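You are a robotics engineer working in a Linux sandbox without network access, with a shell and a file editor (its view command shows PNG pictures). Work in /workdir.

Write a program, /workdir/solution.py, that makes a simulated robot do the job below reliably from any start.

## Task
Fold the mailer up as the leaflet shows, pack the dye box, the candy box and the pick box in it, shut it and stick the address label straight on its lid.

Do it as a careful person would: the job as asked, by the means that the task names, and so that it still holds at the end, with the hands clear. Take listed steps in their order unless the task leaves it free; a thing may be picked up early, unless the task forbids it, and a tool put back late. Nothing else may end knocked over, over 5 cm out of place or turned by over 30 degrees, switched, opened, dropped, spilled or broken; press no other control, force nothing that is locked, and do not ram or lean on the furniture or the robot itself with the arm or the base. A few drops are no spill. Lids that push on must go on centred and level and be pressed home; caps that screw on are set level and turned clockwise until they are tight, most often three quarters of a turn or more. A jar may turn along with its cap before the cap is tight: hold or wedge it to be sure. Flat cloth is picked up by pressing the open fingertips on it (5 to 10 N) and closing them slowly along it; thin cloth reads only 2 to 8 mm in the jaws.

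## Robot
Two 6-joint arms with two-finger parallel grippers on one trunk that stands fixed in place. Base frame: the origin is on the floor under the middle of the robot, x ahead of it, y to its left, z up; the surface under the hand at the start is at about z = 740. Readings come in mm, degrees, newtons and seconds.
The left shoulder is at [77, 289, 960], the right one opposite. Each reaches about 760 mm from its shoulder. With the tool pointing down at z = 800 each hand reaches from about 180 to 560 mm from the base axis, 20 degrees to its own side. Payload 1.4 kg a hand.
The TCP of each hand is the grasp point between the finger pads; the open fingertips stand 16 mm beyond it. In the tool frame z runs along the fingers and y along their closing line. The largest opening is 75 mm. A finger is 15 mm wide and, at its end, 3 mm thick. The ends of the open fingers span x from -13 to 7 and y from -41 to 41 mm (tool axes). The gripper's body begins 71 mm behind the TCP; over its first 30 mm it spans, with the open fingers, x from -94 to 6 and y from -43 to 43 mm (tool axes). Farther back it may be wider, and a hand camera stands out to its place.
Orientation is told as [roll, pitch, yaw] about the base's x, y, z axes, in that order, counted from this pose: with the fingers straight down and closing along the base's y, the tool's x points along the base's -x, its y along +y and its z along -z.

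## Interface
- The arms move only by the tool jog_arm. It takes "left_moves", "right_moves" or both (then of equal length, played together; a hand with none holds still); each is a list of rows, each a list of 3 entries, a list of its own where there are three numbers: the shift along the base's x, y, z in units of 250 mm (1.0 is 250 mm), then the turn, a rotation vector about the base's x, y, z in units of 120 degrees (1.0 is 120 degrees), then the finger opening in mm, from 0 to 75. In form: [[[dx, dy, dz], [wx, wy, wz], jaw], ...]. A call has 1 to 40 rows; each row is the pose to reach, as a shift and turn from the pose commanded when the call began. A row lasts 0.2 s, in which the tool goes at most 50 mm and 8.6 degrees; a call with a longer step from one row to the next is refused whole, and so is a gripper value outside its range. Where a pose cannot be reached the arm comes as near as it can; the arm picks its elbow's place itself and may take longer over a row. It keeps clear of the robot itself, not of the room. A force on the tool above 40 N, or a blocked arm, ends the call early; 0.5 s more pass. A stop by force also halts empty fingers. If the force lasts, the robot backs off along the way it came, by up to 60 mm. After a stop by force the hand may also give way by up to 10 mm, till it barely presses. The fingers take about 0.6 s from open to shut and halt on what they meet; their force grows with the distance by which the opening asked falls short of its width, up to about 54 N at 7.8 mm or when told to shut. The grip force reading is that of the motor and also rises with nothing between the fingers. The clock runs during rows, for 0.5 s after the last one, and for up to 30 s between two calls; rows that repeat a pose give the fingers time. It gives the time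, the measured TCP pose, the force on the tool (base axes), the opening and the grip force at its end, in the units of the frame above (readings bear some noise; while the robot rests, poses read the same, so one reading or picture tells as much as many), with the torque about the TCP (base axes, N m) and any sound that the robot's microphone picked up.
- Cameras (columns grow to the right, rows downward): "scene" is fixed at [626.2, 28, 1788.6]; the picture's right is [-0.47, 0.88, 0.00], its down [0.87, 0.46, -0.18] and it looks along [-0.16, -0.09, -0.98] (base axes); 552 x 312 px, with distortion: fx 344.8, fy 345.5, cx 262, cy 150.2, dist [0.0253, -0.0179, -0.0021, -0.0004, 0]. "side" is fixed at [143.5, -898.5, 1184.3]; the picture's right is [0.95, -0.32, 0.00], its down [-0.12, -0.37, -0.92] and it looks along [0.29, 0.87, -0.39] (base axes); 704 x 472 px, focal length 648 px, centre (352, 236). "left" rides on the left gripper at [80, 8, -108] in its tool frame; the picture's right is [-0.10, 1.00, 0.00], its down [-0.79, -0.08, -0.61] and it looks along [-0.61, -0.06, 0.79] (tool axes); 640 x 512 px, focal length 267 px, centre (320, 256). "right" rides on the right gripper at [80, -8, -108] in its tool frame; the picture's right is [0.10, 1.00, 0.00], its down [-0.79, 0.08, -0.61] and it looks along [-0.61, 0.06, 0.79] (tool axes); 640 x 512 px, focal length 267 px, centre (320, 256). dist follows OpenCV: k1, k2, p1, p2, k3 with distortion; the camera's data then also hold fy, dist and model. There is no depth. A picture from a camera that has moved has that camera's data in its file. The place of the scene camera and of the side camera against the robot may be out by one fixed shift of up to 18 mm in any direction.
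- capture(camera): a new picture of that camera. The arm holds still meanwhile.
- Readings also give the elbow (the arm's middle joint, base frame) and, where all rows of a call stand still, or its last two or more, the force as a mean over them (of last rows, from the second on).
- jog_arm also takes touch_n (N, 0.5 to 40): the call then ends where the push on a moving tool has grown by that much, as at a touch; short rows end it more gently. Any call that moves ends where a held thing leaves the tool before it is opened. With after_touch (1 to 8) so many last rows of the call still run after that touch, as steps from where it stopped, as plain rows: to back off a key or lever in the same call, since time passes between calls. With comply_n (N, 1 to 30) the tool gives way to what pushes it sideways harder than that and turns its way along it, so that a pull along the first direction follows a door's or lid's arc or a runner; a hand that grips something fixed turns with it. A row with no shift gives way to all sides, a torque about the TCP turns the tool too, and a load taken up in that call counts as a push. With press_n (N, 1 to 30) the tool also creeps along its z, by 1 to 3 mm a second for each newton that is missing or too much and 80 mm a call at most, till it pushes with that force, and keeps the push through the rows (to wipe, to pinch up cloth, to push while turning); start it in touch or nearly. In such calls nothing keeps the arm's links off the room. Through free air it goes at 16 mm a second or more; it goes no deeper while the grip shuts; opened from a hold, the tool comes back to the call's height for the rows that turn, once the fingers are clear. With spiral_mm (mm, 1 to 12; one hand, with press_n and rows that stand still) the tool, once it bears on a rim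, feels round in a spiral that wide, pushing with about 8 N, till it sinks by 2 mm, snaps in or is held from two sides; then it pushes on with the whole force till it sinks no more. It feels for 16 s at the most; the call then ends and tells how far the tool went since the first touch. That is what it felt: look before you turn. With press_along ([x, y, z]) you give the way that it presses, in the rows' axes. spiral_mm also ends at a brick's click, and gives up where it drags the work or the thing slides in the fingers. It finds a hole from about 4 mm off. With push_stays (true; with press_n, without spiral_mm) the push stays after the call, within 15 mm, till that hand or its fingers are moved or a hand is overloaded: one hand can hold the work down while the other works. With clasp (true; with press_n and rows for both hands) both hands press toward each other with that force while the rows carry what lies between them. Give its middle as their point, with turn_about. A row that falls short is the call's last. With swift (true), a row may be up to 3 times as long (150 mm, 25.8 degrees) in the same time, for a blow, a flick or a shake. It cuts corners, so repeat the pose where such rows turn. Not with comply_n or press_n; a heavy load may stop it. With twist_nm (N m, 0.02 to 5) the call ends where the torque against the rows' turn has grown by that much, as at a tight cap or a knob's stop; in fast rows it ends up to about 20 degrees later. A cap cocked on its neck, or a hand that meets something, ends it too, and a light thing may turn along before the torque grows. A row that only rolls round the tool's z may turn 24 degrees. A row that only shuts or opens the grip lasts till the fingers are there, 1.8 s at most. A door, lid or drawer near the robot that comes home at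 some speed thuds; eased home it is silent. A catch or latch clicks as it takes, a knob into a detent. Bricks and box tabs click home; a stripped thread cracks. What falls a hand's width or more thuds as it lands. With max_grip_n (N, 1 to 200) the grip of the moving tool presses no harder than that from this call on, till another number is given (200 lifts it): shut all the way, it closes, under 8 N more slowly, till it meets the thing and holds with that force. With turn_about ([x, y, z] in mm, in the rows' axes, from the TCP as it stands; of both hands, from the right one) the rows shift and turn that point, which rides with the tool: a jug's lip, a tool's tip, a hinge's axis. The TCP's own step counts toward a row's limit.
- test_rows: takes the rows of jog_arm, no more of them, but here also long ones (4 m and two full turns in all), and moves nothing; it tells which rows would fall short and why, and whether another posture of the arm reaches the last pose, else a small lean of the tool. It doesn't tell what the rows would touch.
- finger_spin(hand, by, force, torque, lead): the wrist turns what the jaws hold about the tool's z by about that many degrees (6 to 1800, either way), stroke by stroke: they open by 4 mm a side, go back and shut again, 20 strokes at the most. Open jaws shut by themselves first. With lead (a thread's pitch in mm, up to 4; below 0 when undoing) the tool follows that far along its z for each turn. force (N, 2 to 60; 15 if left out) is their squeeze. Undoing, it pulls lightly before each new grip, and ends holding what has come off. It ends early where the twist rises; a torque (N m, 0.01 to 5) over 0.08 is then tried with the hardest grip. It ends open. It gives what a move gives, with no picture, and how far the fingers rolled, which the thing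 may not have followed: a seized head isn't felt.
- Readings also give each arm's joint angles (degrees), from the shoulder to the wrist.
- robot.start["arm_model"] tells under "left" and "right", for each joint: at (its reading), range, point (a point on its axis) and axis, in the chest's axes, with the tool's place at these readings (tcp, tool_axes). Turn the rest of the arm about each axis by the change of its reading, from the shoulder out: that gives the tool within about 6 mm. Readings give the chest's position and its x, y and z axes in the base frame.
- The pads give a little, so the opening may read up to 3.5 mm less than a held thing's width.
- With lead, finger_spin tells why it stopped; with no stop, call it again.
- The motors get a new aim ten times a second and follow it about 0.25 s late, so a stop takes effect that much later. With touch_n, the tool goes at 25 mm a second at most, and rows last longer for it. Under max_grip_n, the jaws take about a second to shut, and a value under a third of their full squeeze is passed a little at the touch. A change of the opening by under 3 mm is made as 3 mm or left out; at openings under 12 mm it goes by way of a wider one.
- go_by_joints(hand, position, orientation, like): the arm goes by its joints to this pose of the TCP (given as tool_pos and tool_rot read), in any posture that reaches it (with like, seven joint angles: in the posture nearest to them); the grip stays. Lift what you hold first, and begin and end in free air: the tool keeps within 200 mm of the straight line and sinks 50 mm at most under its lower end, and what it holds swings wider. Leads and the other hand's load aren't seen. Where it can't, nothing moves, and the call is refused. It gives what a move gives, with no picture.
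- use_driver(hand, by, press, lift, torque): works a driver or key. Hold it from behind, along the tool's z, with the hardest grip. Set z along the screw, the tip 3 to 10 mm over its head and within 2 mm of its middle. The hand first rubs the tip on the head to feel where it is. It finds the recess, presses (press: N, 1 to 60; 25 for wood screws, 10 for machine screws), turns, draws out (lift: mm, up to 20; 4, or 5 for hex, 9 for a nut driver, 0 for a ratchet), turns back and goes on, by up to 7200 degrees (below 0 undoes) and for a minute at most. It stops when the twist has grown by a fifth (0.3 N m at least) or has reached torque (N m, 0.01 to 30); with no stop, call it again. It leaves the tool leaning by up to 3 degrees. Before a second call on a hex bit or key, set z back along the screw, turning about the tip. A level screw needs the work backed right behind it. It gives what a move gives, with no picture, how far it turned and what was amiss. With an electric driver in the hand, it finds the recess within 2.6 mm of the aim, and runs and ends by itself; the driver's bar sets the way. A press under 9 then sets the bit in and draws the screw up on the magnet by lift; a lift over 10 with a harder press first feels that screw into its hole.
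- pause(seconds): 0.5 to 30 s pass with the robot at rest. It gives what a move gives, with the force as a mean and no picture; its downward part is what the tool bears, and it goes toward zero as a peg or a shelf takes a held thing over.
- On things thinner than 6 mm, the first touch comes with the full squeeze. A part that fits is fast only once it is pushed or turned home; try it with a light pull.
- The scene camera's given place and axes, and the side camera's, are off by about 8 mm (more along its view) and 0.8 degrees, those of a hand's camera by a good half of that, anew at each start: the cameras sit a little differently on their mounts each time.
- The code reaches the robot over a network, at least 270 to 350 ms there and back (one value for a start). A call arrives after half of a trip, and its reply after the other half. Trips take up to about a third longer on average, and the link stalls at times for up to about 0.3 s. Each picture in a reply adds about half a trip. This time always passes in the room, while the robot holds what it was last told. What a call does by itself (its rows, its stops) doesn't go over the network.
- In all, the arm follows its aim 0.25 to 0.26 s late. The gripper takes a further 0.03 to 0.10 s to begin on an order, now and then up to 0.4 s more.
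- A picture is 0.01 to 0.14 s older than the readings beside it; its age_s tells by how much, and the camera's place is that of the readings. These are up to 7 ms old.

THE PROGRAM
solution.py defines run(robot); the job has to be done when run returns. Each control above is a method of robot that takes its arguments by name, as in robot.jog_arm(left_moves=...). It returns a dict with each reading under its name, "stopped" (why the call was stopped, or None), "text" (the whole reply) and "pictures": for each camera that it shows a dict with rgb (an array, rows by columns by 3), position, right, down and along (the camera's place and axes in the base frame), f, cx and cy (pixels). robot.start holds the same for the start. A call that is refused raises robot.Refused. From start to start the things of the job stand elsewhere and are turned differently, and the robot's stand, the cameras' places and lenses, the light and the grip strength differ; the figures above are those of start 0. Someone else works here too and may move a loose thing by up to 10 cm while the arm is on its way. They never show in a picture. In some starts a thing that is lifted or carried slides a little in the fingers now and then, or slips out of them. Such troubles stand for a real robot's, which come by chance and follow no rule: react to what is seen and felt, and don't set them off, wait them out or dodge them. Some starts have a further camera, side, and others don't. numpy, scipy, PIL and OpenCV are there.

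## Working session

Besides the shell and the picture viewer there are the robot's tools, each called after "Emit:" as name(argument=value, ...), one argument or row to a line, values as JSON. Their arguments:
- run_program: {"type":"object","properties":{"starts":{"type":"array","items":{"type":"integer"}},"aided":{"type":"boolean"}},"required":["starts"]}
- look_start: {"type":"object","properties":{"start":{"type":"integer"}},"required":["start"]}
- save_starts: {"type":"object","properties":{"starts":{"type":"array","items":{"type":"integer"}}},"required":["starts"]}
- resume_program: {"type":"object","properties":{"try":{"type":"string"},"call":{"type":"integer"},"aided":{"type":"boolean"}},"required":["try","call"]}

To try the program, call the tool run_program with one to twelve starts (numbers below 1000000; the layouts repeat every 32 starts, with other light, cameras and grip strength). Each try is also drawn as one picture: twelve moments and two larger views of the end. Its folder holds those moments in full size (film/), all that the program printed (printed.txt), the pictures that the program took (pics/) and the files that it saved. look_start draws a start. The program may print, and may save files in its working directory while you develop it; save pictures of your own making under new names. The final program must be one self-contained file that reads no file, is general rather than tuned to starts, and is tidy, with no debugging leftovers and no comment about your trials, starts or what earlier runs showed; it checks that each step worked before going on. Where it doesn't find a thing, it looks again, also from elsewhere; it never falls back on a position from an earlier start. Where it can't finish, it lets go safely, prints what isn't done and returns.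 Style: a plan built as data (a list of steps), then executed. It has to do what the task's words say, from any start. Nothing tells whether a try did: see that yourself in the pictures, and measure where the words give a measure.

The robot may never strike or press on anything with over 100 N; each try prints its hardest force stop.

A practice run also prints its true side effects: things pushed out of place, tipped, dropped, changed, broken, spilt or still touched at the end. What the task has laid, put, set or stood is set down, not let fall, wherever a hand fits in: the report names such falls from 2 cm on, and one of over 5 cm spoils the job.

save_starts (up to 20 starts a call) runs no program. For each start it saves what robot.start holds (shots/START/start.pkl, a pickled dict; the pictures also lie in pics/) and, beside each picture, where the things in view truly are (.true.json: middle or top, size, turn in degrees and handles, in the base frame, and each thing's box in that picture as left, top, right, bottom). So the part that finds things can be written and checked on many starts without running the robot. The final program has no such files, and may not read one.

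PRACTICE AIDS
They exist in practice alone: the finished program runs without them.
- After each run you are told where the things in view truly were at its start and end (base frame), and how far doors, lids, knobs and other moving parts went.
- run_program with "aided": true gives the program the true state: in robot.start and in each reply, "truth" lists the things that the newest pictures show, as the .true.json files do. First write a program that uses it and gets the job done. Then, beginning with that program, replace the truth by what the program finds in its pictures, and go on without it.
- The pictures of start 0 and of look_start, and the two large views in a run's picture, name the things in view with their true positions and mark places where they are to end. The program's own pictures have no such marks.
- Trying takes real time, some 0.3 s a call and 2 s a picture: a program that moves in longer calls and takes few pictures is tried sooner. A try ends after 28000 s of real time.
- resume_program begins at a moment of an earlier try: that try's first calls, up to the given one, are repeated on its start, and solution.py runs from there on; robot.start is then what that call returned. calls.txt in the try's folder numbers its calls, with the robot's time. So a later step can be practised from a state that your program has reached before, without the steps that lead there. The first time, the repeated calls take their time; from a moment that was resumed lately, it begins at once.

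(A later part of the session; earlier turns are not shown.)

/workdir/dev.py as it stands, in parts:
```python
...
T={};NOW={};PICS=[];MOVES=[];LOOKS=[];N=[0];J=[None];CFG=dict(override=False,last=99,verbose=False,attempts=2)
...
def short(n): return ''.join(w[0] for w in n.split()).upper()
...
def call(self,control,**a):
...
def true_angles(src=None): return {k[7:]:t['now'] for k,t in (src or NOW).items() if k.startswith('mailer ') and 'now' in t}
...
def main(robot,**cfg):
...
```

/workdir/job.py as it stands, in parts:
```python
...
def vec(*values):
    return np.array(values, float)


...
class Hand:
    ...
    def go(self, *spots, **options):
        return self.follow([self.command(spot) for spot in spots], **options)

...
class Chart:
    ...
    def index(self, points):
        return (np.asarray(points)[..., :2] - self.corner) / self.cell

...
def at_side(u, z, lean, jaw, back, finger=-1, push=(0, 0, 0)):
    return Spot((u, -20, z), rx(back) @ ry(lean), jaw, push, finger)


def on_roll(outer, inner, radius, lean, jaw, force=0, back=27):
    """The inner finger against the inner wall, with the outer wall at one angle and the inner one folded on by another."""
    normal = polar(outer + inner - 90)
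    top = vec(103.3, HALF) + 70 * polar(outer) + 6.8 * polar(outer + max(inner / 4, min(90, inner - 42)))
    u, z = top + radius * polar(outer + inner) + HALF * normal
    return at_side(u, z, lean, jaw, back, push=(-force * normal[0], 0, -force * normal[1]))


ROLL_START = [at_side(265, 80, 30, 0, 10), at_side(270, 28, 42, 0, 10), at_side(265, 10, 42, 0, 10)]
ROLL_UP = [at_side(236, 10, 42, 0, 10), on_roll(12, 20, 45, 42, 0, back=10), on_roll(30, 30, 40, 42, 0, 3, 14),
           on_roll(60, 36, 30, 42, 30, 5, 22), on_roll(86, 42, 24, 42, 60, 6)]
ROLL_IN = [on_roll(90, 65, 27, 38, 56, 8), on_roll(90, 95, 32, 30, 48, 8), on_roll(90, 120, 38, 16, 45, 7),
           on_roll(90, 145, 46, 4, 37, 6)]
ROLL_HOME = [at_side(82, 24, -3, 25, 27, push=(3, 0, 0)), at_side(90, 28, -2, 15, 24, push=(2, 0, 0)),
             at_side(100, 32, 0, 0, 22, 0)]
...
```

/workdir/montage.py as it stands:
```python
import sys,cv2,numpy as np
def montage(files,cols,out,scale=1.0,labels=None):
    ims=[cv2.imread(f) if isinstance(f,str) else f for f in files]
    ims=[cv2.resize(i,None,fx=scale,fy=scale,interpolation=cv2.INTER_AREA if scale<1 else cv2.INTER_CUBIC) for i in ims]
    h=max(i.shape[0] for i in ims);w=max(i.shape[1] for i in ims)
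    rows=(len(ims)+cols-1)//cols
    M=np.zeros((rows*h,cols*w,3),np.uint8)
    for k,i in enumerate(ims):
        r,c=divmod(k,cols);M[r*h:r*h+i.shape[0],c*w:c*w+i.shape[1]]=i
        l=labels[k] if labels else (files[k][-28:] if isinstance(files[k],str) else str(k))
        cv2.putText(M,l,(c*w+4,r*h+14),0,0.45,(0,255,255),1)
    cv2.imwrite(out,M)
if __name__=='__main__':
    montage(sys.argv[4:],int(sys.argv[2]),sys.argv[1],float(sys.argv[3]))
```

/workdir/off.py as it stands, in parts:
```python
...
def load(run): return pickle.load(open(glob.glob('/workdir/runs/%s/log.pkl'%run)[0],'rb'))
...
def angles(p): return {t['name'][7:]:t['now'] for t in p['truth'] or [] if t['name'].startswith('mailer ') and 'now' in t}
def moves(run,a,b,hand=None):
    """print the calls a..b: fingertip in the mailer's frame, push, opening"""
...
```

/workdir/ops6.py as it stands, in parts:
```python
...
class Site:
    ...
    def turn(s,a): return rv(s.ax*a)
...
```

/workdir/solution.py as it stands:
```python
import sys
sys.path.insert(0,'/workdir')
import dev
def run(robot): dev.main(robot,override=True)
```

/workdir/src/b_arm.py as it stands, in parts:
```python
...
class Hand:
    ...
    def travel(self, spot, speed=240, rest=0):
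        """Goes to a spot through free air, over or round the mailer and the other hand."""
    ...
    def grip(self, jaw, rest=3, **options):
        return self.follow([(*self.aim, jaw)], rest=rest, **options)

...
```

```bash
cd /workdir; cat > t.py <<'E'
from off import *
import sys
for run in sys.argv[1:]:
    L=load(run)
    ns=[m['n'] for m in L['moves'] if any(w.startswith('roll:') for w in m['where'])]
    print(run);moves(run,ns[0]+3,ns[0]+9)
    for i,p in enumerate(L['pics']):
      if ns[0]-3<p['n']<ns[0]+20:
        t={t['name']:t for t in p['truth']};l=[l for l in L['looks'] if l['pic']==i]
        print(' pic',i,t.get('mailer',{}).get('centre'),t.get('mailer',{}).get('yaw'),l and vec(l[0]['seen'].x,l[0]['seen'].y,l[0]['seen'].yaw),{''.join(w[0] for w in k.split()):round(v) for k,v in angles(p).items() if abs(v)>2})
E
python3 t.py 114_start25 114_start28 114_start7 114_start18 | cut -c1-200
```

```text
114_start25
342 726 roll:1701  l tip [102.8  29.7  23.1] jaw 2.2 push [ 1.  1. -4.] F [-4.  0. 14.] r tip [113.4 -17.1  79.3] jaw 59.9 push [-3.  3. -3.] F [ 0. -2.  2.]  
343 729 roll:1702  r tip [ 91.7 -18.3  32.5] jaw 37.4 push [ 5. -2. -0.] F [-2. -0.  2.]  
344 732 roll:1704  r tip [ 95.  -17.3  26. ] jaw 25.4 push [ 3. -1. -1.] F [2. 1. 0.]  
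345 733 roll:1704  r tip [ 96.9 -15.5  29.5] jaw 14.9 push [0. 0. 0.] F [-0.  2. -1.]  stopped in row 4 (right hand): the held 
346 736 roll:1705  r tip [ 97.7 -15.9  30.8] jaw 10.1 push [ 2. -5. 10.] F [ 2.  2. -4.]  
347 738 grip:400  r tip [ 99.5 -17.5  14.2] jaw 8.8 push [ -7.  16. -53.] F [-7. -1. 29.] click, click 
348 740 grip:400  r tip [101.4 -20.6   9.3] jaw 35.8 push [ -5.  12. -39.] F [-0. -1.  2.]  
 pic 57 [390.0, -40.0, 742.0] -92.0 [390.7 -43.1 -92.2] {'lbe': 91, 'lfe': 88, 'bw': 86, 'liw': 19, 'fw': 86, 'rfe': 87}
 pic 58 [394.0, -40.0, 742.0] -91.0 [395.5 -43.2 -90.1] {'lbe': 90, 'lfe': 86, 'bw': 86, 'liw': 19, 'fw': 86, 'rwt': 81}
114_start28
401 845 roll:1701  l tip [97.4 31.1 26.4] jaw 2.0 push [ 1. -9.  4.] F [-4.  1. 14.] r tip [112.9 -17.8  81.8] jaw 60.0 push [-9.  6. -9.] F [-1. -1.  4.]  
402 848 roll:1702  l tip [102.9  34.2  25.9] jaw 2.0 push [ -1. -16.  11.] F [-6.  5. 15.] r tip [95.1 -6.7 42.5] jaw 36.0 push [0. 0. 0.] F [-1. -2.  1.]  stopped in row 11 (right hand): the held
403 850 roll:1702  r tip [ 93.6 -10.9  35.5] jaw 36.5 push [ 5. -6. -1.] F [-2. -2.  6.]  
404 851 roll:1704  l tip [102.   34.4  25.6] jaw 2.0 push [ -0. -17.  13.] F [-5.  4. 15.] r tip [95.3 -8.2 31.7] jaw 32.5 push [ 3. -5. -5.] F [-3. -1.  8.]  
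405 853 roll:1704  r tip [98.4 -5.5 34.8] jaw 32.5 push [ 1. -7. -3.] F [-4.  2.  6.]  
406 855 roll:1705  r tip [99.2 -6.  36.9] jaw 33.3 push [ 0. -7.  0.] F [-3. -0.  6.]  
407 857 grip:400  l tip [102.   35.9  25.3] jaw 2.0 push [  0. -21.  16.] F [-5.  5. 15.] r tip [99.  -1.3 23.8] jaw 33.1 push [ -1.  -4. -11.] F [-8. -3. 21.]  
 pic 64 [409.0, 0.0, 742.0] -92.0 [406.5   0.4 -92.4] {'lbe': 93, 'lfe': 88, 'bw': 88, 'liw': 17, 'fw': 86, 'rfe': 87}
 pic 65 [421.0, 0.0, 742.0] -92.0 [416.6  15.8 -91.8] {'lbe': 94, 'lfe': 87, 'bw': 91, 'liw': 17, 'fw': 83, 'rwt': 64}
114_start7
449 932 roll:1701  r tip [109.6 -20.   81.8] jaw 60.2 push [-1.  4. -4.] F [ 0. -2.  2.]  
450 935 roll:1702  r tip [ 90.7 -21.   31.4] jaw 36.7 push [ 6. -3.  2.] F [-3.  1.  4.]  
451 938 roll:1704  r tip [ 90.6 -18.   25.5] jaw 25.1 push [0. 0. 0.] F [0. 0. 3.]  stopped in row 4 (right hand): the held 
452 940 roll:1704  r tip [ 95.8 -19.4  28.1] jaw 15.9 push [ 3. -2.  2.] F [-3.  2. -0.]  
453 942 roll:1705  r tip [ 97.6 -20.7  29.8] jaw 10.5 push [ 1. -2.  8.] F [-2.  2. -2.]  
454 944 grip:400  l tip [98.7 26.7 22. ] jaw 2.2 push [  3. -13.  10.] F [-2.  2. 14.] r tip [ 99.  -19.5  20.4] jaw 8.6 push [ -5.  22. -59.] F [-8. -1. 27.]  
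455 946 grip:400   
 pic 72 [401.0, -81.0, 744.0] -97.0 [392.1 -77.3 -95.6] {'lbe': 96, 'lfe': 95, 'bw': 86, 'liw': 15, 'fw': 86, 'rfe': 87}
 pic 73 [399.0, -81.0, 742.0] -97.0 [394.9 -73.3 -96. ] {'lbe': 98, 'lfe': 100, 'bw': 87, 'fw': 86, 'liw': 15, 'riw': 76}
114_start18
415 850 roll:1701  l tip [97.7 34.  22. ] jaw 2.0 push [ 1. -7.  2.] F [-3.  3. 14.] r tip [111.8 -19.1  81.3] jaw 60.1 push [-7.  6. -7.] F [-0. -2.  4.]  
416 853 roll:1702  r tip [ 92.2 -19.2  32.7] jaw 37.4 push [ 4. -1. -3.] F [-2.  1.  3.]  
417 855 roll:1704  l tip [97.3 34.1 21.8] jaw 2.0 push [ 1. -7.  3.] F [-4.  3. 16.] r tip [ 92.5 -16.6  28.2] jaw 23.8 push [0. 0. 0.] F [-1.  0.  3.]  stopped in row 4 (right hand): the held 
418 857 roll:1704  r tip [ 97.  -16.1  28.6] jaw 14.8 push [0. 0. 0.] F [-2.  1. -0.]  stopped in row 5 (right hand): the held 
419 859 roll:1705  r tip [ 98.2 -17.1  30.5] jaw 9.7 push [ 2. -4.  9.] F [ 4.  3. -4.]  
420 862 grip:400  r tip [ 99.4 -15.9   9.9] jaw 9.2 push [ -3.   5. -23.] F [-1.  1. 14.]  
421 864 grip:400  r tip [ 99.8 -15.4   1.9] jaw 9.1 push [ -7.  15. -52.] F [-6. -3. 29.]  
 pic 67 [393.0, -35.0, 742.0] -97.0 [389.9 -38.7 -96.7] {'lbe': 98, 'lfe': 86, 'bw': 88, 'liw': 18, 'fw': 86, 'rfe': 87}
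 pic 68 [396.0, -35.0, 742.0] -96.0 [392.8 -39.4 -96.1] {'lbe': 97, 'lfe': 85, 'bw': 88, 'liw': 18, 'fw': 86, 'riw': 76}
```

```bash
cd /workdir; grep -l "click" runs/*/printed.txt | tr '\n' ' '; grep -h -B3 "click" runs/0[5-9]*/printed.txt runs/10*/printed.txt | cut -c1-230 | tail -50; grep -n -A22 "def wall_press" ops*.py | head -60
```

```text
runs/083_start28/printed.txt runs/087_start28/printed.txt runs/089_start28/printed.txt runs/112_start25/printed.txt runs/114_start18/printed.txt runs/114_start28/printed.txt runs/114_start7/printed.txt   >  t=595 M[353.0, -16.0] -92.0 t0 BW=88 LBE=92 LFE=-26 RFE=90 RIW=107 ROW=90 RWT=70
in 83,-6,33 119,-7,33 L 0,34 P -1,5,-6 j35.7 M[354 -17 742] y-92.0 t0 BW=88 FW=86 LBE=92 LFE=-26 RFE=90 RIW=107 ROW=90 RWT=70
sq 94,-3,33 103,-3,33 L 1,35 P 2,-2,3 j9.3 M[355 -18 742] y-92.0 t0 BW=88 FW=86 LBE=91 LFE=-26 LLWw=1 RFE=90 RIW=106 ROW=90 RWT=74
   ! None ['heard: click, click']
['heard: click, click']
--
  >  t=701 M[391.0, -7.0] -92.0 t0 FW=86 LBE=92 LFE=88 RBE=90 RFE=90 RIW=107 ROW=90 RWT=73
  >  t=706 M[391.0, -7.0] -92.0 t0 BW=87 FW=86 LBE=92 LFE=88 RBE=90 RFE=90 RIW=107 ROW=90 RWT=74
on 100,-17,74 100,-17,74 L -0,8 P -0,1,-5 j0.0 M[391  -7 741] y-92.0 t0 LBE=91 LFE=88 LLWw=1 LWT=1 RBE=90 RFE=90 RLWw=1 ROW=90 RWT=79
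   ! None ['heard: click, click']
N10 click, click [ 1.  1. 13.] 100,-18,72 100,-18,72 L -0,7 P -1,1,-10 j0.0 M[391  -7 741] y-92.0 t0 LBE=91 LFE=88 LLWw=1 LWT=1 RBE=90 RFE=90 RLWw=1 ROW=90 RWT=84
--
g 80,-17,27 104,-17,28 L -2,28 P 5,-1,-4 j24.4 M[391  -9 741] y-92.0 t0 FW=88 LBE=90 LFE=90 LIW=66 LOW=89 LWT=96 RFE=90 RIW=96 ROW=90 RWT=84
h 88,-15,30 104,-16,31 L -2,25 P 3,-3,0 j15.7 M[392 -10 742] y-92.0 t0 FW=88 LBE=90 LFE=90 LIW=98 LOW=89 LWT=74 RFE=90 RIW=96 ROW=90 RWT=84
sq 90,-15,31 103,-16,31 L 1,23 P 3,-6,9 j12.5 M[392 -10 742] y-92.0 t0 FW=88 LBE=90 LFE=90 LIW=105 LOW=90 LWT=70 RFE=90 RIW=96 ROW=90 RWT=84
   ! None ['heard: click, click']
ops8.py:12:def wall_press(d,h,v=-15,N=28,u=98,bk=8):
ops8.py-13-    W=lambda z,N=0:wp(d,h,(u,v,z),Rx(bk)@Rz(90)@BASE_R,0,(0,0,-N))
ops8.py-14-    d.go(**{h:[W(130),W(84)]},hold=1);d.go(**{h:W(74,3)},v=30,hold=1);brief(d,'on',h)
ops8.py-15-    for n in(10,18,26,34):
ops8.py-16-        r=d.go(**{h:W(73,n)},v=20,hold=3);brief(d,'N%d %s %s'%(n,r.get('heard'),d.force(h).round()),h)
ops8.py-17-        if r.get('heard'): break
ops8.py-18-    d.go(**{h:W(120)});see(d)
ops8.py-19-def wall_hold(d,h,v=-15,bk=25):
ops8.py-20-    W=lambda z,j,N=0:wp(d,h,(100,v,z),Rx(bk)@BASE_R,j,(0,0,-N))
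ops8.py-21-    d.go(**{h:[W(120,34),W(85,34)]},hold=1);d.go(**{h:W(48,34)},v=80,hold=1);d.go(**{h:W(48,0)},hold=4,max_grip_n=200);d.go(**{h:W(48,0,8)},hold=1);brief(d,'hold',h)
ops8.py-22-def side_roll(d,h,v=-20,bk=27):
ops8.py-23-    def W(ph,de,r,L,j,F=0,bk=bk):
ops8.py-24-        H=A(103.3,1.4)+70*cs(ph);n=cs(ph+de-90);t=H+6.8*cs(ph+max(de/4,min(90,de-42)))+r*cs(ph+de)+1.4*n
ops8.py-25-        return wp(d,h,(t[0],v,t[1]),Rx(bk)@Ry(L)@BASE_R,j,(-F*n[0],0,-F*n[1]),-1)
ops8.py-26-    T=lambda u,z,L,j,f=-1,F=(0,0,0),bk=bk:wp(d,h,(u,v,z),Rx(bk)@Ry(L)@BASE_R,j,F,f)
ops8.py-27-    def go(W,tag=None,**k):
ops8.py-28-        r=push_on(d,h,W if isinstance(W,list) else [W],**k)
ops8.py-29-        if tag: brief(d,tag,h)
ops8.py-30-        return r
ops8.py-31-    go([T(265,80,30,0,bk=10),T(268,25,42,0,bk=10)]);go(T(265,5,42,0,bk=10),v=60,hold=2)
ops8.py-32-    go([T(232,5,42,0,bk=10),W(12,20,45,42,0,bk=10),W(30,30,40,42,0,3,bk=14)],v=50,hold=1)
ops8.py-33-    go([W(60,36,30,42,30,5,bk=22),W(86,42,24,42,60,6)],'b',v=50,hold=1);d.look()
ops8.py-34-    go([W(90,65,27,38,56,8),W(90,95,32,30,48,8),W(90,120,38,16,45,7),W(90,145,46,4,37,6)],'f',v=30,hold=1)
```

```bash
cd /workdir; python3 - <<'E'
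from off import *
L=load('114_start25')
ns=[m['n'] for m in L['moves'] if any(w.startswith('roll:') for w in m['where'])]
print(ns);moves('114_start25',ns[-8],ns[-1]+16)
print([m['read']['stopped'] for m in L['moves'] if m['n']==345])
for t in L['pics'][59]['truth']:
    if 'inner' in t['name'] or t['name']=='mailer': print(t)
E
```

```text
[339, 340, 341, 342, 343, 344, 345, 346, 347, 365, 366, 367, 368, 369, 370, 371, 372, 373]
366 769 roll:1699  l tip [271.  -21.7  28.9] jaw 0.0 push [-4.  2. -4.] F [-3. -0.  1.]  
367 770 roll:1700  l tip [266.6 -20.2   9.7] jaw 0.0 push [-3.  1. -2.] F [-0.  0.  2.]  
368 776 roll:1701  l tip [113.8 -16.6  80. ] jaw 59.9 push [-5.  3. -5.] F [1. 2. 3.] r tip [102.5 -15.6  46.6] jaw 8.6 push [ 0. -1. -4.] F [-1. -1.  6.]  
369 779 roll:1702  l tip [ 90.7 -16.   32.7] jaw 37.3 push [ 6. -4.  1.] F [-2. -0.  1.]  
370 781 roll:1704  l tip [ 92.7 -15.6  26.1] jaw 24.8 push [0. 0. 0.] F [-1. -1.  1.]  stopped in row 4 (left hand): the held t
371 783 roll:1704  l tip [ 96.3 -14.8  28.9] jaw 15.8 push [ 3. -5.  4.] F [-0.  0. -1.] r tip [100.7 -15.1  47.4] jaw 8.6 push [ 1. -1. -6.] F [ 0. -1.  1.]  
372 786 roll:1705  l tip [ 99.1 -15.6  30.9] jaw 8.8 push [ 1. -4.  7.] F [ 4. -5. -3.] r tip [ 99.8 -15.   47.4] jaw 8.6 push [ 1. -1. -5.] F [-0. -0.  2.]  
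373 788 grip:400  l tip [ 99.2 -15.2  18.9] jaw 9.2 push [ -3.   6. -23.] F [-4.  2. 21.] r tip [100.7 -14.9  47.4] jaw 8.6 push [ 1. -1. -5.] F [-1. -0.  1.] click, click 
374 790 grip:400  l tip [101.8 -19.3   9.5] jaw 36.2 push [-1.  0. -2.] F [-3.  0. -0.]  
375 791 nudge:403  l tip [102.5 -43.5  72.7] jaw 36.2 push [ 1. -2.  3.] F [ 2. -2. -1.]  
376 792 anchor:474   
377 795 travel:397  l tip [380.3 -66.2 197.8] jaw 36.2 push [-1. -2.  7.] F [-3. -0. -2.]  
378 797 carry:1269  l tip [381.6 -69.2 197.8] jaw 36.2 push [-1. -0.  7.] F [-3. -2. -1.] r tip [ 86.7 -21.4  51.8] jaw 8.6 push [-1.  1. -6.] F [ 2.  0. -1.]  
379 799 grip:400  r tip [ 87.7 -23.7  50.2] jaw 29.7 push [ 0. -0. -3.] F [ 4.  2. -2.]  
380 801 nudge:403  r tip [ 85.5 -43.  104.6] jaw 29.7 push [ 3. -6.  5.] F [ 1. -1. -2.]  
381 803 travel:397  r tip [299.6 -48.6 203.3] jaw 29.7 push [ -1.  -7. -10.] F [-2.  0. -1.]  
382 805 travel:397  r tip [  48.7 -120.5  172. ] jaw 0.0 push [ 0.  1. -3.] F [-2. -2. -2.]  
384 808 travel:397  r tip [308.9 -53.1 201.1] jaw 0.0 push [-1. -7. -4.] F [-1. -1. -1.]  
385 810 travel:397  r tip [ 316.  -104.2  103.1] jaw 74.9 push [ -0.  -2. -14.] F [1. 2. 2.]  
387 813 travel:397  r tip [ 309.3 -127.    89.8] jaw 65.0 push [ -0.   0. -12.] F [ 2. -1. -0.]  
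388 815 move_box:1823  r tip [ 310.9 -129.8   37.3] jaw 65.0 push [  0.   4. -29.] F [0. 0. 2.]  
389 817 move_box:1824  r tip [ 309.3 -128.4   12. ] jaw 65.0 push [  1.   4. -40.] F [-1. -1.  2.]  
['stopped in row 4 (right hand): the held thing left the tool; the commanded pose is now the measured one']
{'name': 'mailer', 'centre': [395.0, -40.0, 741.0], 'size': [206.0, 118.0, 3.0], 'yaw': -90.0, 'tilt': 0, 'foot_top_z': [740.0, 743.0]}
{'name': 'mailer right inner wall', 'centre': [395.0, -137.0, 778.0], 'handles': [[395.0, -137.0, 751.0]], 'moves': 'turns', 'axis': [-1.0, 0.0, 0.0], 'pivot': [395.0, -137.0, 813.0], 'now': 99.4, 'shut_open': [90.0, 0.0]}
```

```bash
cd /workdir; sed -n 34,50p ops8.py; cat runs/087_start28/printed.txt | cut -c1-170 | tail -22;  cat runs/089_start28/printed.txt | cut -c1-170 | tail -14; ls states | grep 114_start18
```

```text
    go([W(90,65,27,38,56,8),W(90,95,32,30,48,8),W(90,120,38,16,45,7),W(90,145,46,4,37,6)],'f',v=30,hold=1)
    go([T(82,24,-3,25,F=(3,0,0)),T(95,28,-3,10),T(96,30,0,3)],'i',v=20,hold=2)
    go(T(100,30,0,30,0),hold=3);go(T(100,110,0,30,0));d.anchor(h);see(d)
def lid_v(d,z):
    b=90-now(d,'back wall');l=b-now(d,'lid');return 59+70.2*cs(b)[1]+(z-71.6)*np.tan(rad(l))
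def wing(d,h,top=158,r=40,z=138,L=68):
    vl=lid_v(d,z)
    def W(a,r=r,c=None):
        t=A(92.5,vl)+r*A(cs(a)[0],-cs(a)[1])+np.interp(a,[0,90,150],[3.4,2,1.4])*A(cs(a)[1],cs(a)[0])
        c=np.interp(a,[100,135],[12,0]) if c is None else c;j=max(0,vl+1.4+c-t[1])
        F=np.interp(a,[0,90,160],[0,5,3])
        return wp(d,h,(t[0],t[1],z),Ry(L)@Rz(90)@BASE_R,j,(-F,0,0),-1)
    go=lambda W,**k:d.go(**{h:W},**k)
    p=W(-12,90);go([(p[0]+A(0,0,60),*p[1:]),p]);go(W(-22),v=80,hold=1)
    go([W(a) for a in np.linspace(-10,90,8)],v=40,hold=1);brief(d,'w90',h)
    go([W(a) for a in np.linspace(100,top,7)],v=30,hold=8);brief(d,'wtop',h)
    go([W(a) for a in np.linspace(top,70,7)]+[W(60,70)],v=50,hold=1);d.up(h,60);see(d)
  >  t=701 M[391.0, -7.0] -92.0 t0 FW=86 LBE=92 LFE=88 RBE=90 RFE=90 RIW=107 ROW=90 RWT=73
  >  t=706 M[391.0, -7.0] -92.0 t0 BW=87 FW=86 LBE=92 LFE=88 RBE=90 RFE=90 RIW=107 ROW=90 RWT=74
on 100,-17,74 100,-17,74 L -0,8 P -0,1,-5 j0.0 M[391  -7 741] y-92.0 t0 LBE=91 LFE=88 LLWw=1 LWT=1 RBE=90 RFE=90 RLWw=1 ROW=90 RWT=79
   ! None ['heard: click, click']
N10 click, click [ 1.  1. 13.] 100,-18,72 100,-18,72 L -0,7 P -1,1,-10 j0.0 M[391  -7 741] y-92.0 t0 LBE=91 LFE=88 LLWw=1 LWT=1 RBE=90 RFE=90 RLWw=1 ROW=90 RWT=84
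  >  t=717 M[391.0, -7.0] -92.0 t0 BW=87 FW=86 LBE=92 LFE=88 RBE=90 RFE=90 RIW=107 ROW=90 RWT=84
g 80,-17,27 104,-17,28 L -2,28 P 5,-1,-4 j24.4 M[391  -9 741] y-92.0 t0 FW=88 LBE=90 LFE=90 LIW=66 LOW=89 LWT=96 RFE=90 RIW=96 ROW=90 RWT=84
h 88,-15,30 104,-16,31 L -2,25 P 3,-3,0 j15.7 M[392 -10 742] y-92.0 t0 FW=88 LBE=90 LFE=90 LIW=98 LOW=89 LWT=74 RFE=90 RIW=96 ROW=90 RWT=84
sq 90,-15,31 103,-16,31 L 1,23 P 3,-6,9 j12.5 M[392 -10 742] y-92.0 t0 FW=88 LBE=90 LFE=90 LIW=105 LOW=90 LWT=70 RFE=90 RIW=96 ROW=90 RWT=84
   ! None ['heard: click, click']
down 94,-15,9 103,-15,9 L 0,23 P -2,4,-18 j9.3 M[392 -10 741] y-92.0 t0 FW=89 LBE=90 LFE=90 LIW=97 LOW=90 LWT=84 RFE=90 RIW=96 ROW=90 RWT=84
  >  t=760 M[392.0, -10.0] -92.0 t0 FW=89 LBE=90 LFE=90 LIW=95 LOW=90 LWT=85 RFE=90 RIW=96 ROW=90 RWT=84
114_start18_01_51_78.4.pkl
114_start18_02_165_305.1.pkl
114_start18_03_182_336.9.pkl
114_start18_04_196_362.4.pkl
114_start18_05_257_481.8.pkl
114_start18_06_271_507.4.pkl
114_start18_07_292_553.3.pkl
114_start18_08_349_696.5.pkl
114_start18_09_368_744.5.pkl
114_start18_10_385_789.5.pkl
114_start18_11_406_829.6.pkl
```

```bash
cd /workdir; cat >> dev.py <<'E'
def tell(j,tag,hand=None,cams=('side','scene'),only=None):
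    a={}
    for c in cams:
        try: j.rig.call('capture',camera=c);a.update(true_angles())
        except Trouble: pass
    s=''
    if hand:
        sp=hand.spot();s='tip %s jaw %.1f F %s'%(sp.tip.round(1),hand.opening,vec(*j.rig.last[hand.name+'_contact_force']).round())
    t=T['mailer'];print(tag,'p%d'%(len(PICS)-1),s,'M',t['centre'],t['yaw'],' '.join('%s=%.0f'%(short(k),v) for k,v in sorted(a.items()) if abs(v)>3 and (only is None or any(o in k for o in only))))
E
cat > exp.py <<'E'
import dev,job
from dev import *
def roll(hand):
    j=J[0];t=lambda tag:tell(j,tag,hand,('side','scene','right'),('right','back wall','front wall'))
    hand.travel(ROLL_START[0])
    hand.go(ROLL_START[1])
    hand.go(ROLL_START[-1], speed=60, rest=2)
    hand.go(*ROLL_UP, speed=50, rest=1);t('up')
    heard = hand.go(*ROLL_IN, speed=30, rest=1);t('in')
    for spot in ROLL_HOME[:-1]:
        heard += hand.go(spot, speed=20, rest=2);t('home')
    heard += hand.go(ROLL_HOME[-1], speed=20, rest=6, max_grip_n=12);t('pinch12')
    hand.grip(0,rest=5,max_grip_n=200);t('pinch54')
    hand.go(at_side(100,32,0,16,22,0),speed=20,rest=3);t('open16')
    hand.go(at_side(100,32,0,24,22,0),speed=20,rest=3);t('open24')
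    raise RuntimeError('end')
job.roll=roll
def run(robot): dev.main(robot,override=True,attempts=1)
E
printf "import sys\nsys.path.insert(0,'/workdir')\nfrom exp import run\n" > solution.py
```

```text
(no output)
```

Emit:
resume_program(
  try="114_start18",
  call=406,
  aided=true,
)

```text
start 18: the program ran to its end; ended at 878 s after 42 calls; force stops 0; side effects: pk box left back ear is still touched; pk box right inner is still touched; pk box left front ear is still touched; picture: runs/115_start18/film.png
truly, at the start (base frame, mm): mailer middle [354.0, -52.0, 741.0], turned -74.0 degrees; dye box middle [370.0, 246.0, 748.0], turned -12.0 degrees; mailer inside top [357.0, -51.0, 743.0], turned -74.0 degrees; candy box middle [491.0, 242.0, 748.0], turned -127.0 degrees; pick box middle [468.0, -352.0, 748.0], turned 160.0 degrees; address label middle [573.0, -320.0, 815.0], turned -86.0 degrees; mailer left outer wall middle [315.0, 81.0, 741.0], turned to -0.0 degrees (shut 90.0, open 0.0); mailer left wall top middle [305.0, 118.0, 741.0], turned to 0.0 degrees (shut 90.0, open 0.0); mailer left inner wall middle [294.0, 154.0, 741.0], turned to 0.0 degrees (shut 90.0, open 0.0); mailer left back ear middle [408.0, 95.0, 741.0], turned to 0.0 degrees (shut 90.0, open 0.0); mailer left front ear middle [230.0, 43.0, 741.0], turned to -0.0 degrees (shut 90.0, open 0.0); mailer back wall middle [444.0, -27.0, 741.0], turned to -0.0 degrees (shut 90.0, open 0.0); mailer front wall middle [263.0, -78.0, 741.0], turned to 0.0 degrees (shut 90.0, open 0.0); mailer left lid wing middle [500.0, 112.0, 741.0], turned to 0.0 degrees (shut 90.0, open 0.0); mailer lid middle [533.0, -1.0, 741.0], turned to -0.0 degrees (shut 90.0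, open 0.0); mailer right outer wall middle [392.0, -186.0, 741.0], turned to -0.0 degrees (shut 90.0, open 0.0)
truly, at the end (base frame, mm): mailer middle [398.0, -36.0, 743.0], turned -96.0 degrees; dye box middle [302.0, 287.0, 748.0], turned -90.0 degrees; mailer inside top [402.0, -37.0, 745.0], turned -96.0 degrees; candy box middle [482.0, 262.0, 748.0], turned 150.0 degrees; pick box middle [455.0, -374.0, 748.0], turned 178.0 degrees; address label middle [573.0, -320.0, 815.0], turned -86.0 degrees; mailer right front ear middle [353.0, -132.0, 781.0], turned to 89.4 degrees (shut 90.0, open 0.0); mailer left back ear middle [443.0, 56.0, 777.0], turned to 97.5 degrees (shut 90.0, open 0.0); mailer right inner wall middle [389.0, -126.0, 784.0], turned to 97.4 degrees (shut 90.0, open 0.0); mailer right outer wall middle [387.0, -139.0, 781.0], turned to 89.1 degrees (shut 90.0, open 0.0); mailer right wall top middle [388.0, -136.0, 817.0], turned to 70.8 degrees (shut 90.0, open 0.0); mailer left front ear middle [374.0, 69.0, 777.0], turned to 87.0 degrees (shut 90.0, open 0.0); mailer left outer wall middle [413.0, 101.0, 742.0], turned to 1.2 degrees (shut 90.0, open 0.0); mailer right back ear middle [422.0, -139.0, 780.0], turned to 89.4 degrees (shut 90.0, open 0.0); mailer left wall top middle [417.0, 139.0, 742.0], turned to 0.7 degrees (shut 90.0, open 0.0); mailer back wall middle [459.0, -42.0, 779.0], turned to 86.7 degrees (shut 90.0, open 0.0)
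truly, parts that move: mailer left outer wall turns from 90 (shut) to 0 (open) degrees: -0 at the start, -0.8 to 3.4 on the way, 1.2 at the end; mailer left wall top turns from 90 (shut) to 0 (open) degrees: 0 at the start, -1.6 to 2 on the way, 0.7 at the end; mailer left inner wall turns from 90 (shut) to 0 (open) degrees: 0 at the start, 0 to 44.6 on the way, 18.1 at the end; mailer left back ear turns from 90 (shut) to 0 (open) degrees: 0 at the start, 0 to 159 on the way, 97.5 at the end; mailer left front ear turns from 90 (shut) to 0 (open) degrees: -0 at the start, -44.8 to 157.1 on the way, 87 at the end; mailer back wall turns from 90 (shut) to 0 (open) degrees: -0 at the start, -7.6 to 88.2 on the way, 86.7 at the end; mailer front wall turns from 90 (shut) to 0 (open) degrees: 0 at the start, 0 to 152.4 on the way, 86.2 at the end; mailer left lid wing turns from 90 (shut) to 0 (open) degrees: 0 at the start, 0 to 1.4 on the way, 1.1 at the end
resumed 114_start18_11_406_829.6.pkl dt 0.4
up p3 tip [111.3 -17.9  82.5] jaw 60.1 F [-1. -1.  3.] M [396.0, -35.0, 741.0] -96.0 RBE=89 RFE=89 RIW=39 ROW=84 RWT=9
in p6 tip [ 93.3 -18.9  32.4] jaw 37.4 F [-1. -0.  2.] M [396.0, -35.0, 741.0] -96.0 FW=86 RBE=89 RFE=89 RIW=56 ROW=89 RWT=98
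home p9 tip [ 94.5 -17.6  26. ] jaw 25.2 F [-1. -2.  2.] M [396.0, -34.0, 741.0] -96.0 FW=86 RBE=90 RFE=89 RIW=81 ROW=89 RWT=86
home p12 tip [ 97.  -15.1  28.1] jaw 15.1 F [-1.  1. -2.] M [397.0, -35.0, 742.0] -95.0 FW=86 RBE=90 RFE=90 RIW=101 ROW=90 RWT=73
pinch12 p15 tip [ 96.2 -15.9  30.8] jaw 13.4 F [ 0.  0. -4.] M [397.0, -35.0, 743.0] -95.0 BW=88 RBE=90 RFE=90 RIW=103 ROW=90 RWT=71
pinch54 p18 tip [ 98.6 -17.9  31.2] jaw 8.5 F [ 1.  2. -4.] M [397.0, -36.0, 743.0] -96.0 BW=86 RBE=90 RFE=90 RIW=112 ROW=90 RWT=68
open16 p21 tip [ 97.4 -17.   31.2] jaw 15.5 F [ 0.  1. -1.] M [398.0, -36.0, 743.0] -96.0 BW=87 RBE=90 RFE=90 RIW=102 ROW=90 RWT=71
open24 p24 tip [ 97.1 -16.5  31.5] jaw 23.7 F [ 0. -0. -1.] M [398.0, -36.0, 743.0] -96.0 BW=87 RBE=89 RFE=89 RIW=97 ROW=89 RWT=71
FAILED 11 n 446 RuntimeError('end') ['fold_right_wall:1752', 'roll_wall:1720', 'roll:16']
end M 390,-39,-97 d-8,-3,-1 LIW=18 LBE=98 RIW=97 RWT=71 ROW=89 RBE=89 RFE=89 LFE=87 BW=87 FW=86 real 77
```

```bash
cd /workdir; cat > exp.py <<'E'
import dev,job
from dev import *
def roll(hand):
    j=J[0]
    def t(tag,heard=''):
        sp=hand.spot();tell(j,'%s %s lean %.1f'%(tag,heard,np.degrees(np.arcsin(sp.turn[0,2]))),hand,('side','right'),('right i','right w','right o'))
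    hand.travel(ROLL_START[0])
    hand.go(ROLL_START[1])
    hand.go(ROLL_START[-1], speed=60, rest=2)
    hand.go(*ROLL_UP, speed=50, rest=1)
    hand.go(*ROLL_IN, speed=30, rest=1)
    t('home',hand.go(at_side(82, 30, -3, 25, 27, push=(3, 0, 0)), speed=20, rest=2))
    t('home2',hand.go(at_side(90, 26, -7, 18, 24, push=(2, 0, -3)), speed=20, rest=2))
    t('pinch',hand.go(at_side(101, 25, -7, 0, 22, 0,(0,0,-8)), speed=20, rest=6, max_grip_n=18))
    t('down',hand.go(at_side(101, 22, -7, 0, 22, 0,(0,0,-16)), speed=20, rest=4))
    t('down2',hand.go(at_side(101, 18, -7, 0, 22, 0,(0,0,-22)), speed=20, rest=4))
    t('light',hand.go(at_side(101, 18, -7, 0, 22, 0,(0,0,-12)), speed=20, rest=4,max_grip_n=6))
    hand.go(at_side(100,22,0,24,22,0),speed=20,rest=3,max_grip_n=200);t('open24')
    raise RuntimeError('end')
job.roll=roll
def run(robot): dev.main(robot,override=True,attempts=1)
E
```

```text
(no output)
```

Emit:
resume_program(
  try="114_start18",
  call=406,
  aided=true,
)

```text
start 18: the program ran to its end; ended at 876 s after 34 calls; force stops 0; side effects: pk box left back ear is still touched; pk box right inner is still touched; pk box left front ear is still touched; picture: runs/116_start18/film.png
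truly, at the start (base frame, mm): mailer middle [354.0, -52.0, 741.0], turned -74.0 degrees; dye box middle [370.0, 246.0, 748.0], turned -12.0 degrees; mailer inside top [357.0, -51.0, 743.0], turned -74.0 degrees; candy box middle [491.0, 242.0, 748.0], turned -127.0 degrees; pick box middle [468.0, -352.0, 748.0], turned 160.0 degrees; address label middle [573.0, -320.0, 815.0], turned -86.0 degrees; mailer left outer wall middle [315.0, 81.0, 741.0], turned to -0.0 degrees (shut 90.0, open 0.0); mailer left wall top middle [305.0, 118.0, 741.0], turned to 0.0 degrees (shut 90.0, open 0.0); mailer left inner wall middle [294.0, 154.0, 741.0], turned to 0.0 degrees (shut 90.0, open 0.0); mailer left back ear middle [408.0, 95.0, 741.0], turned to 0.0 degrees (shut 90.0, open 0.0); mailer left front ear middle [230.0, 43.0, 741.0], turned to -0.0 degrees (shut 90.0, open 0.0); mailer back wall middle [444.0, -27.0, 741.0], turned to -0.0 degrees (shut 90.0, open 0.0); mailer front wall middle [263.0, -78.0, 741.0], turned to 0.0 degrees (shut 90.0, open 0.0); mailer left lid wing middle [500.0, 112.0, 741.0], turned to 0.0 degrees (shut 90.0, open 0.0); mailer lid middle [533.0, -1.0, 741.0], turned to -0.0 degrees (shut 90.0, open 0.0); mailer right outer wall middle [392.0, -186.0, 741.0], turned to -0.0 degrees (shut 90.0, open 0.0)
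truly, at the end (base frame, mm): mailer middle [397.0, -36.0, 742.0], turned -96.0 degrees; dye box middle [302.0, 287.0, 748.0], turned -90.0 degrees; mailer inside top [401.0, -36.0, 743.0], turned -96.0 degrees; candy box middle [482.0, 262.0, 748.0], turned 150.0 degrees; pick box middle [455.0, -374.0, 748.0], turned 178.0 degrees; address label middle [573.0, -320.0, 815.0], turned -86.0 degrees; mailer right front ear middle [352.0, -132.0, 778.0], turned to 89.8 degrees (shut 90.0, open 0.0); mailer left back ear middle [440.0, 57.0, 776.0], turned to 96.7 degrees (shut 90.0, open 0.0); mailer right outer wall middle [386.0, -139.0, 777.0], turned to 90.2 degrees (shut 90.0, open 0.0); mailer right inner wall middle [387.0, -129.0, 782.0], turned to 121.7 degrees (shut 90.0, open 0.0); mailer right wall top middle [387.0, -135.0, 814.0], turned to 51.2 degrees (shut 90.0, open 0.0); mailer left front ear middle [372.0, 69.0, 777.0], turned to 85.3 degrees (shut 90.0, open 0.0); mailer left outer wall middle [411.0, 102.0, 742.0], turned to 0.6 degrees (shut 90.0, open 0.0); mailer left wall top middle [414.0, 140.0, 742.0], turned to 0.8 degrees (shut 90.0, open 0.0); mailer back wall middle [456.0, -42.0, 777.0], turned to 88.2 degrees (shut 90.0, open 0.0); mailer front wall middle [336.0, -30.0, 777.0], turned to 86.2 degrees (shut 90.0, open 0.0)
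truly, parts that move: mailer left outer wall turns from 90 (shut) to 0 (open) degrees: -0 at the start, -0 to 1 on the way, 0.6 at the end; mailer left wall top turns from 90 (shut) to 0 (open) degrees: 0 at the start, 0 to 0.8 on the way, 0.8 at the end; mailer left inner wall turns from 90 (shut) to 0 (open) degrees: 0 at the start, 0 to 18.1 on the way, 18.1 at the end; mailer left back ear turns from 90 (shut) to 0 (open) degrees: 0 at the start, 0 to 98.4 on the way, 96.7 at the end; mailer left front ear turns from 90 (shut) to 0 (open) degrees: -0 at the start, -0 to 87.4 on the way, 85.3 at the end; mailer back wall turns from 90 (shut) to 0 (open) degrees: -0 at the start, -0 to 88.2 on the way, 88.2 at the end; mailer front wall turns from 90 (shut) to 0 (open) degrees: 0 at the start, 0 to 86.2 on the way, 86.2 at the end; mailer left lid wing turns from 90 (shut) to 0 (open) degrees: 0 at the start, 0 to 1.1 on the way, 1.1 at the end
resumed 114_start18_11_406_829.6.pkl dt 0.4
home  lean -2.2 p2 tip [ 92.6 -17.5  32.6] jaw 25.1 F [-2. -1.  2.] M [396.0, -36.0, 741.0] -96.0 RIW=135 ROW=90 RWT=23
home2  lean -6.5 p4 tip [ 98.8 -17.5  28.6] jaw 17.9 F [-1. -2.  7.] M [396.0, -36.0, 741.0] -96.0 RIW=125 ROW=90 RWT=47
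pinch  lean -7.0 p6 tip [101.2 -18.4  25.3] jaw 12.3 F [-0. -0. 15.] M [396.0, -36.0, 741.0] -96.0 RIW=120 ROW=90 RWT=60
down  lean -6.6 p8 tip [101.2 -19.   21.7] jaw 12.0 F [-2. -2. 20.] M [396.0, -36.0, 741.0] -96.0 RIW=119 ROW=90 RWT=60
down2  lean -6.3 p10 tip [100.2 -20.5  15.7] jaw 12.3 F [ 1. -3. 23.] M [396.0, -36.0, 741.0] -96.0 RIW=119 ROW=90 RWT=61
light  lean -6.4 p12 tip [100.8 -19.3  15.3] jaw 12.6 F [1. 0. 9.] M [396.0, -36.0, 741.0] -96.0 RIW=119 ROW=90 RWT=61
open24  lean -0.2 p14 tip [100.9 -22.3  20.3] jaw 23.7 F [ 1.  3. -2.] M [397.0, -36.0, 742.0] -96.0 RIW=122 ROW=90 RWT=51
FAILED 11 n 438 RuntimeError('end') ['fold_right_wall:1752', 'roll_wall:1720', 'roll:19']
end M 389,-39,-97 d-8,-3,-1 LIW=18 LBE=97 RIW=122 RWT=51 ROW=90 RBE=90 RFE=90 LFE=85 BW=88 FW=86 real 100
```

```bash
cd /workdir; python3 - <<'E'
s=open('exp.py').read()
a=s.index("    hand.go(*ROLL_UP");b=s.index("    t('home',")
s=s[:a]+'''    hand.go(*ROLL_UP[:3],on_roll(60,36,34,42,0,4,18),on_roll(80,42,34,42,0,5,22),speed=60,rest=1)
    t('back',hand.go(on_roll(55,34,34,42,0,0,18),on_roll(26,30,30,42,0,0,14),on_roll(24,30,9,42,0,0,14),speed=80,rest=1))
    t('up',hand.go(on_roll(55,34,9,42,30,3,22),on_roll(86,42,9,42,60,6),speed=60,rest=1))
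    t('in1',hand.go(on_roll(90,65,12,38,56,10),on_roll(90,95,20,30,48,9),speed=30,rest=1))
    t('in2',hand.go(on_roll(90,120,33,16,45,7),on_roll(90,145,46,4,37,6),speed=30,rest=1))
'''+s[b:]
open('exp.py','w').write(s)
E
```

```text
(no output)
```

Emit:
resume_program(
  try="114_start18",
  call=406,
  aided=true,
)

```text
start 18: the program ran to its end; ended at 951 s after 75 calls; force stops 3, the hardest at 61 N; side effects: none; picture: runs/117_start18/film.png
truly, at the start (base frame, mm): mailer middle [354.0, -52.0, 741.0], turned -74.0 degrees; dye box middle [370.0, 246.0, 748.0], turned -12.0 degrees; mailer inside top [357.0, -51.0, 743.0], turned -74.0 degrees; candy box middle [491.0, 242.0, 748.0], turned -127.0 degrees; pick box middle [468.0, -352.0, 748.0], turned 160.0 degrees; address label middle [573.0, -320.0, 815.0], turned -86.0 degrees; mailer left outer wall middle [315.0, 81.0, 741.0], turned to -0.0 degrees (shut 90.0, open 0.0); mailer left wall top middle [305.0, 118.0, 741.0], turned to 0.0 degrees (shut 90.0, open 0.0); mailer left inner wall middle [294.0, 154.0, 741.0], turned to 0.0 degrees (shut 90.0, open 0.0); mailer left back ear middle [408.0, 95.0, 741.0], turned to 0.0 degrees (shut 90.0, open 0.0); mailer left front ear middle [230.0, 43.0, 741.0], turned to -0.0 degrees (shut 90.0, open 0.0); mailer back wall middle [444.0, -27.0, 741.0], turned to -0.0 degrees (shut 90.0, open 0.0); mailer front wall middle [263.0, -78.0, 741.0], turned to 0.0 degrees (shut 90.0, open 0.0); mailer left lid wing middle [500.0, 112.0, 741.0], turned to 0.0 degrees (shut 90.0, open 0.0); mailer lid middle [533.0, -1.0, 741.0], turned to -0.0 degrees (shut 90.0, open 0.0); mailer right outer wall middle [392.0, -186.0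, 741.0], turned to -0.0 degrees (shut 90.0, open 0.0)
truly, at the end (base frame, mm): mailer middle [397.0, -33.0, 778.0], turned -89.0 degrees; dye box middle [302.0, 287.0, 748.0], turned -90.0 degrees; candy box middle [482.0, 262.0, 748.0], turned 150.0 degrees; pick box middle [455.0, -374.0, 748.0], turned 178.0 degrees; address label middle [573.0, -320.0, 815.0], turned -86.0 degrees; fresh egg middle [318.0, 406.0, 772.0], turned -90.0 degrees; fresh egg middle [390.0, 406.0, 772.0], turned -90.0 degrees; fresh egg middle [318.0, 468.0, 772.0], turned -90.0 degrees; mailer right wall top middle [435.0, -181.0, 823.0], turned to 25.5 degrees (shut 90.0, open 0.0); mailer right inner wall middle [452.0, -159.0, 846.0], turned to 54.1 degrees (shut 90.0, open 0.0); pulp tray middle [354.0, 468.0, 749.0], turned -90.0 degrees; mailer right front ear middle [392.0, -134.0, 828.0], turned to 87.6 degrees (shut 90.0, open 0.0); mailer left inner wall middle [399.0, 180.0, 787.0], turned to 18.1 degrees (shut 90.0, open 0.0); mailer right outer wall middle [416.0, -158.0, 799.0], turned to 50.2 degrees (shut 90.0, open 0.0); fresh egg middle [318.0, 530.0, 772.0], turned -90.0 degrees; mailer left wall top middle [393.0, 144.0, 778.0], turned to 0.7 degrees (shut 90.0, open 0.0)
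truly, parts that move: mailer left outer wall turns from 90 (shut) to 0 (open) degrees: -0 at the start, -0 to 1 on the way, 0.3 at the end; mailer left wall top turns from 90 (shut) to 0 (open) degrees: 0 at the start, 0 to 0.8 on the way, 0.7 at the end; mailer left inner wall turns from 90 (shut) to 0 (open) degrees: 0 at the start, 0 to 18.1 on the way, 18.1 at the end; mailer left back ear turns from 90 (shut) to 0 (open) degrees: 0 at the start, 0 to 99.4 on the way, 87.3 at the end; mailer left front ear turns from 90 (shut) to 0 (open) degrees: -0 at the start, -0 to 89.7 on the way, 87.6 at the end; mailer back wall turns from 90 (shut) to 0 (open) degrees: -0 at the start, -0 to 88.2 on the way, 37.8 at the end; mailer front wall turns from 90 (shut) to 0 (open) degrees: 0 at the start, 0 to 86.2 on the way, 84.5 at the end; mailer left lid wing turns from 90 (shut) to 0 (open) degrees: 0 at the start, 0 to 1.1 on the way, 1 at the end
resumed 114_start18_11_406_829.6.pkl dt 0.4
back  lean 41.6 p2 tip [180.8 -20.3  40.7] jaw 0.0 F [ 0. -1.  2.] M [395.0, -35.0, 742.0] -96.0 RIW=21 ROW=38
up  lean 42.4 p4 tip [125.1 -15.5  65.9] jaw 59.9 F [ 2. -2. -1.] M [395.0, -35.0, 742.0] -96.0 RIW=22 ROW=89
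in1  lean 28.0 p6 tip [107.6  -2.9  63.7] jaw 47.5 F [ -4. -12.  15.] M [398.0, -29.0, 741.0] -96.0 RIW=16 ROW=91 RWT=90
While rolling the right wall: the right hand was stopped: stopped in row 4 (right hand): the force on the tool passed its limit at 49 N (the readings are from after the stop); the commanded pose is now the measured one
   look 7 n 431 share 0.48 ROW 52/nan RWT 40/nan RIW 0/19
back  lean 41.4 p9 tip [181.4 -20.2  40.4] jaw 0.0 F [ 0. -0.  2.] M [401.0, -24.0, 742.0] -95.0 RIW=22 ROW=51 RWT=52
up  lean 43.2 p11 tip [123.1 -20.   66.4] jaw 60.1 F [ 1. -2. -2.] M [401.0, -24.0, 742.0] -96.0 RIW=24 ROW=69 RWT=64
in1  lean 30.2 p13 tip [ 98.6 -17.9  60.5] jaw 48.3 F [-2.  0.  3.] M [401.0, -24.0, 742.0] -96.0 RIW=34 ROW=77 RWT=76
While rolling the right wall: the right hand was stopped: stopped in row 7 (right hand): the force on the tool passed its limit at 52 N (the readings are from after the stop); the commanded pose is now the measured one
   look 14 n 451 share 0.64 ROW 53/nan RWT 42/nan RIW 68/52
back  lean 41.4 p16 tip [180.1 -21.9  40. ] jaw 0.0 F [-0. -1.  2.] M [401.0, -25.0, 741.0] -96.0 RIW=52 ROW=51 RWT=48
up  lean 42.9 p18 tip [123.7 -16.8  66.3] jaw 60.1 F [ 3. -1. -1.] M [401.0, -25.0, 741.0] -96.0 RIW=53 ROW=53 RWT=49
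in1  lean 30.4 p20 tip [100.5 -19.2  61.9] jaw 48.2 F [-2. -4.  7.] M [401.0, -25.0, 741.0] -96.0 RIW=58 ROW=71 RWT=55
While rolling the right wall: the right hand was stopped: stopped in row 6 (right hand): the force on the tool passed its limit at 61 N (the readings are from after the stop); the commanded pose is now the measured one
Could not roll the right wall: the right wall does not click home
   n 468 ['fold_right_wall:1752', 'roll_wall:1731']
FAILED 11 n 479 RuntimeError('step') []
end M 398,-31,-96 d1,2,-7 LIW=18 LBE=99 RIW=54 RWT=26 ROW=50 RBE=88 RFE=88 LFE=90 BW=87 FW=86 real 201
```

```bash
cd /workdir; python3 - <<'E'
s=open('exp.py').read()
a=s.index("    t('in1'");b=s.index("    t('home',")
s=s[:a]+'''    t('in0',hand.go(at_side(85,84,40,56,27,push=(-6,0,-1)),speed=30,rest=1))
    t('in1',hand.go(at_side(70,81,36,50,27,push=(-3,0,-4)),on_roll(90,95,32,30,48,6),speed=30,rest=1))
    t('in2',hand.go(on_roll(90,120,38,16,45,7),on_roll(90,145,46,4,37,6),speed=30,rest=1))
'''+s[b:]
s=s.replace("def roll(hand):","def roll(hand):\n  try: roll_(hand)\n  except Trouble as e: raise RuntimeError(str(e))\ndef roll_(hand):")
open('exp.py','w').write(s)
E
```

```text
(no output)
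```

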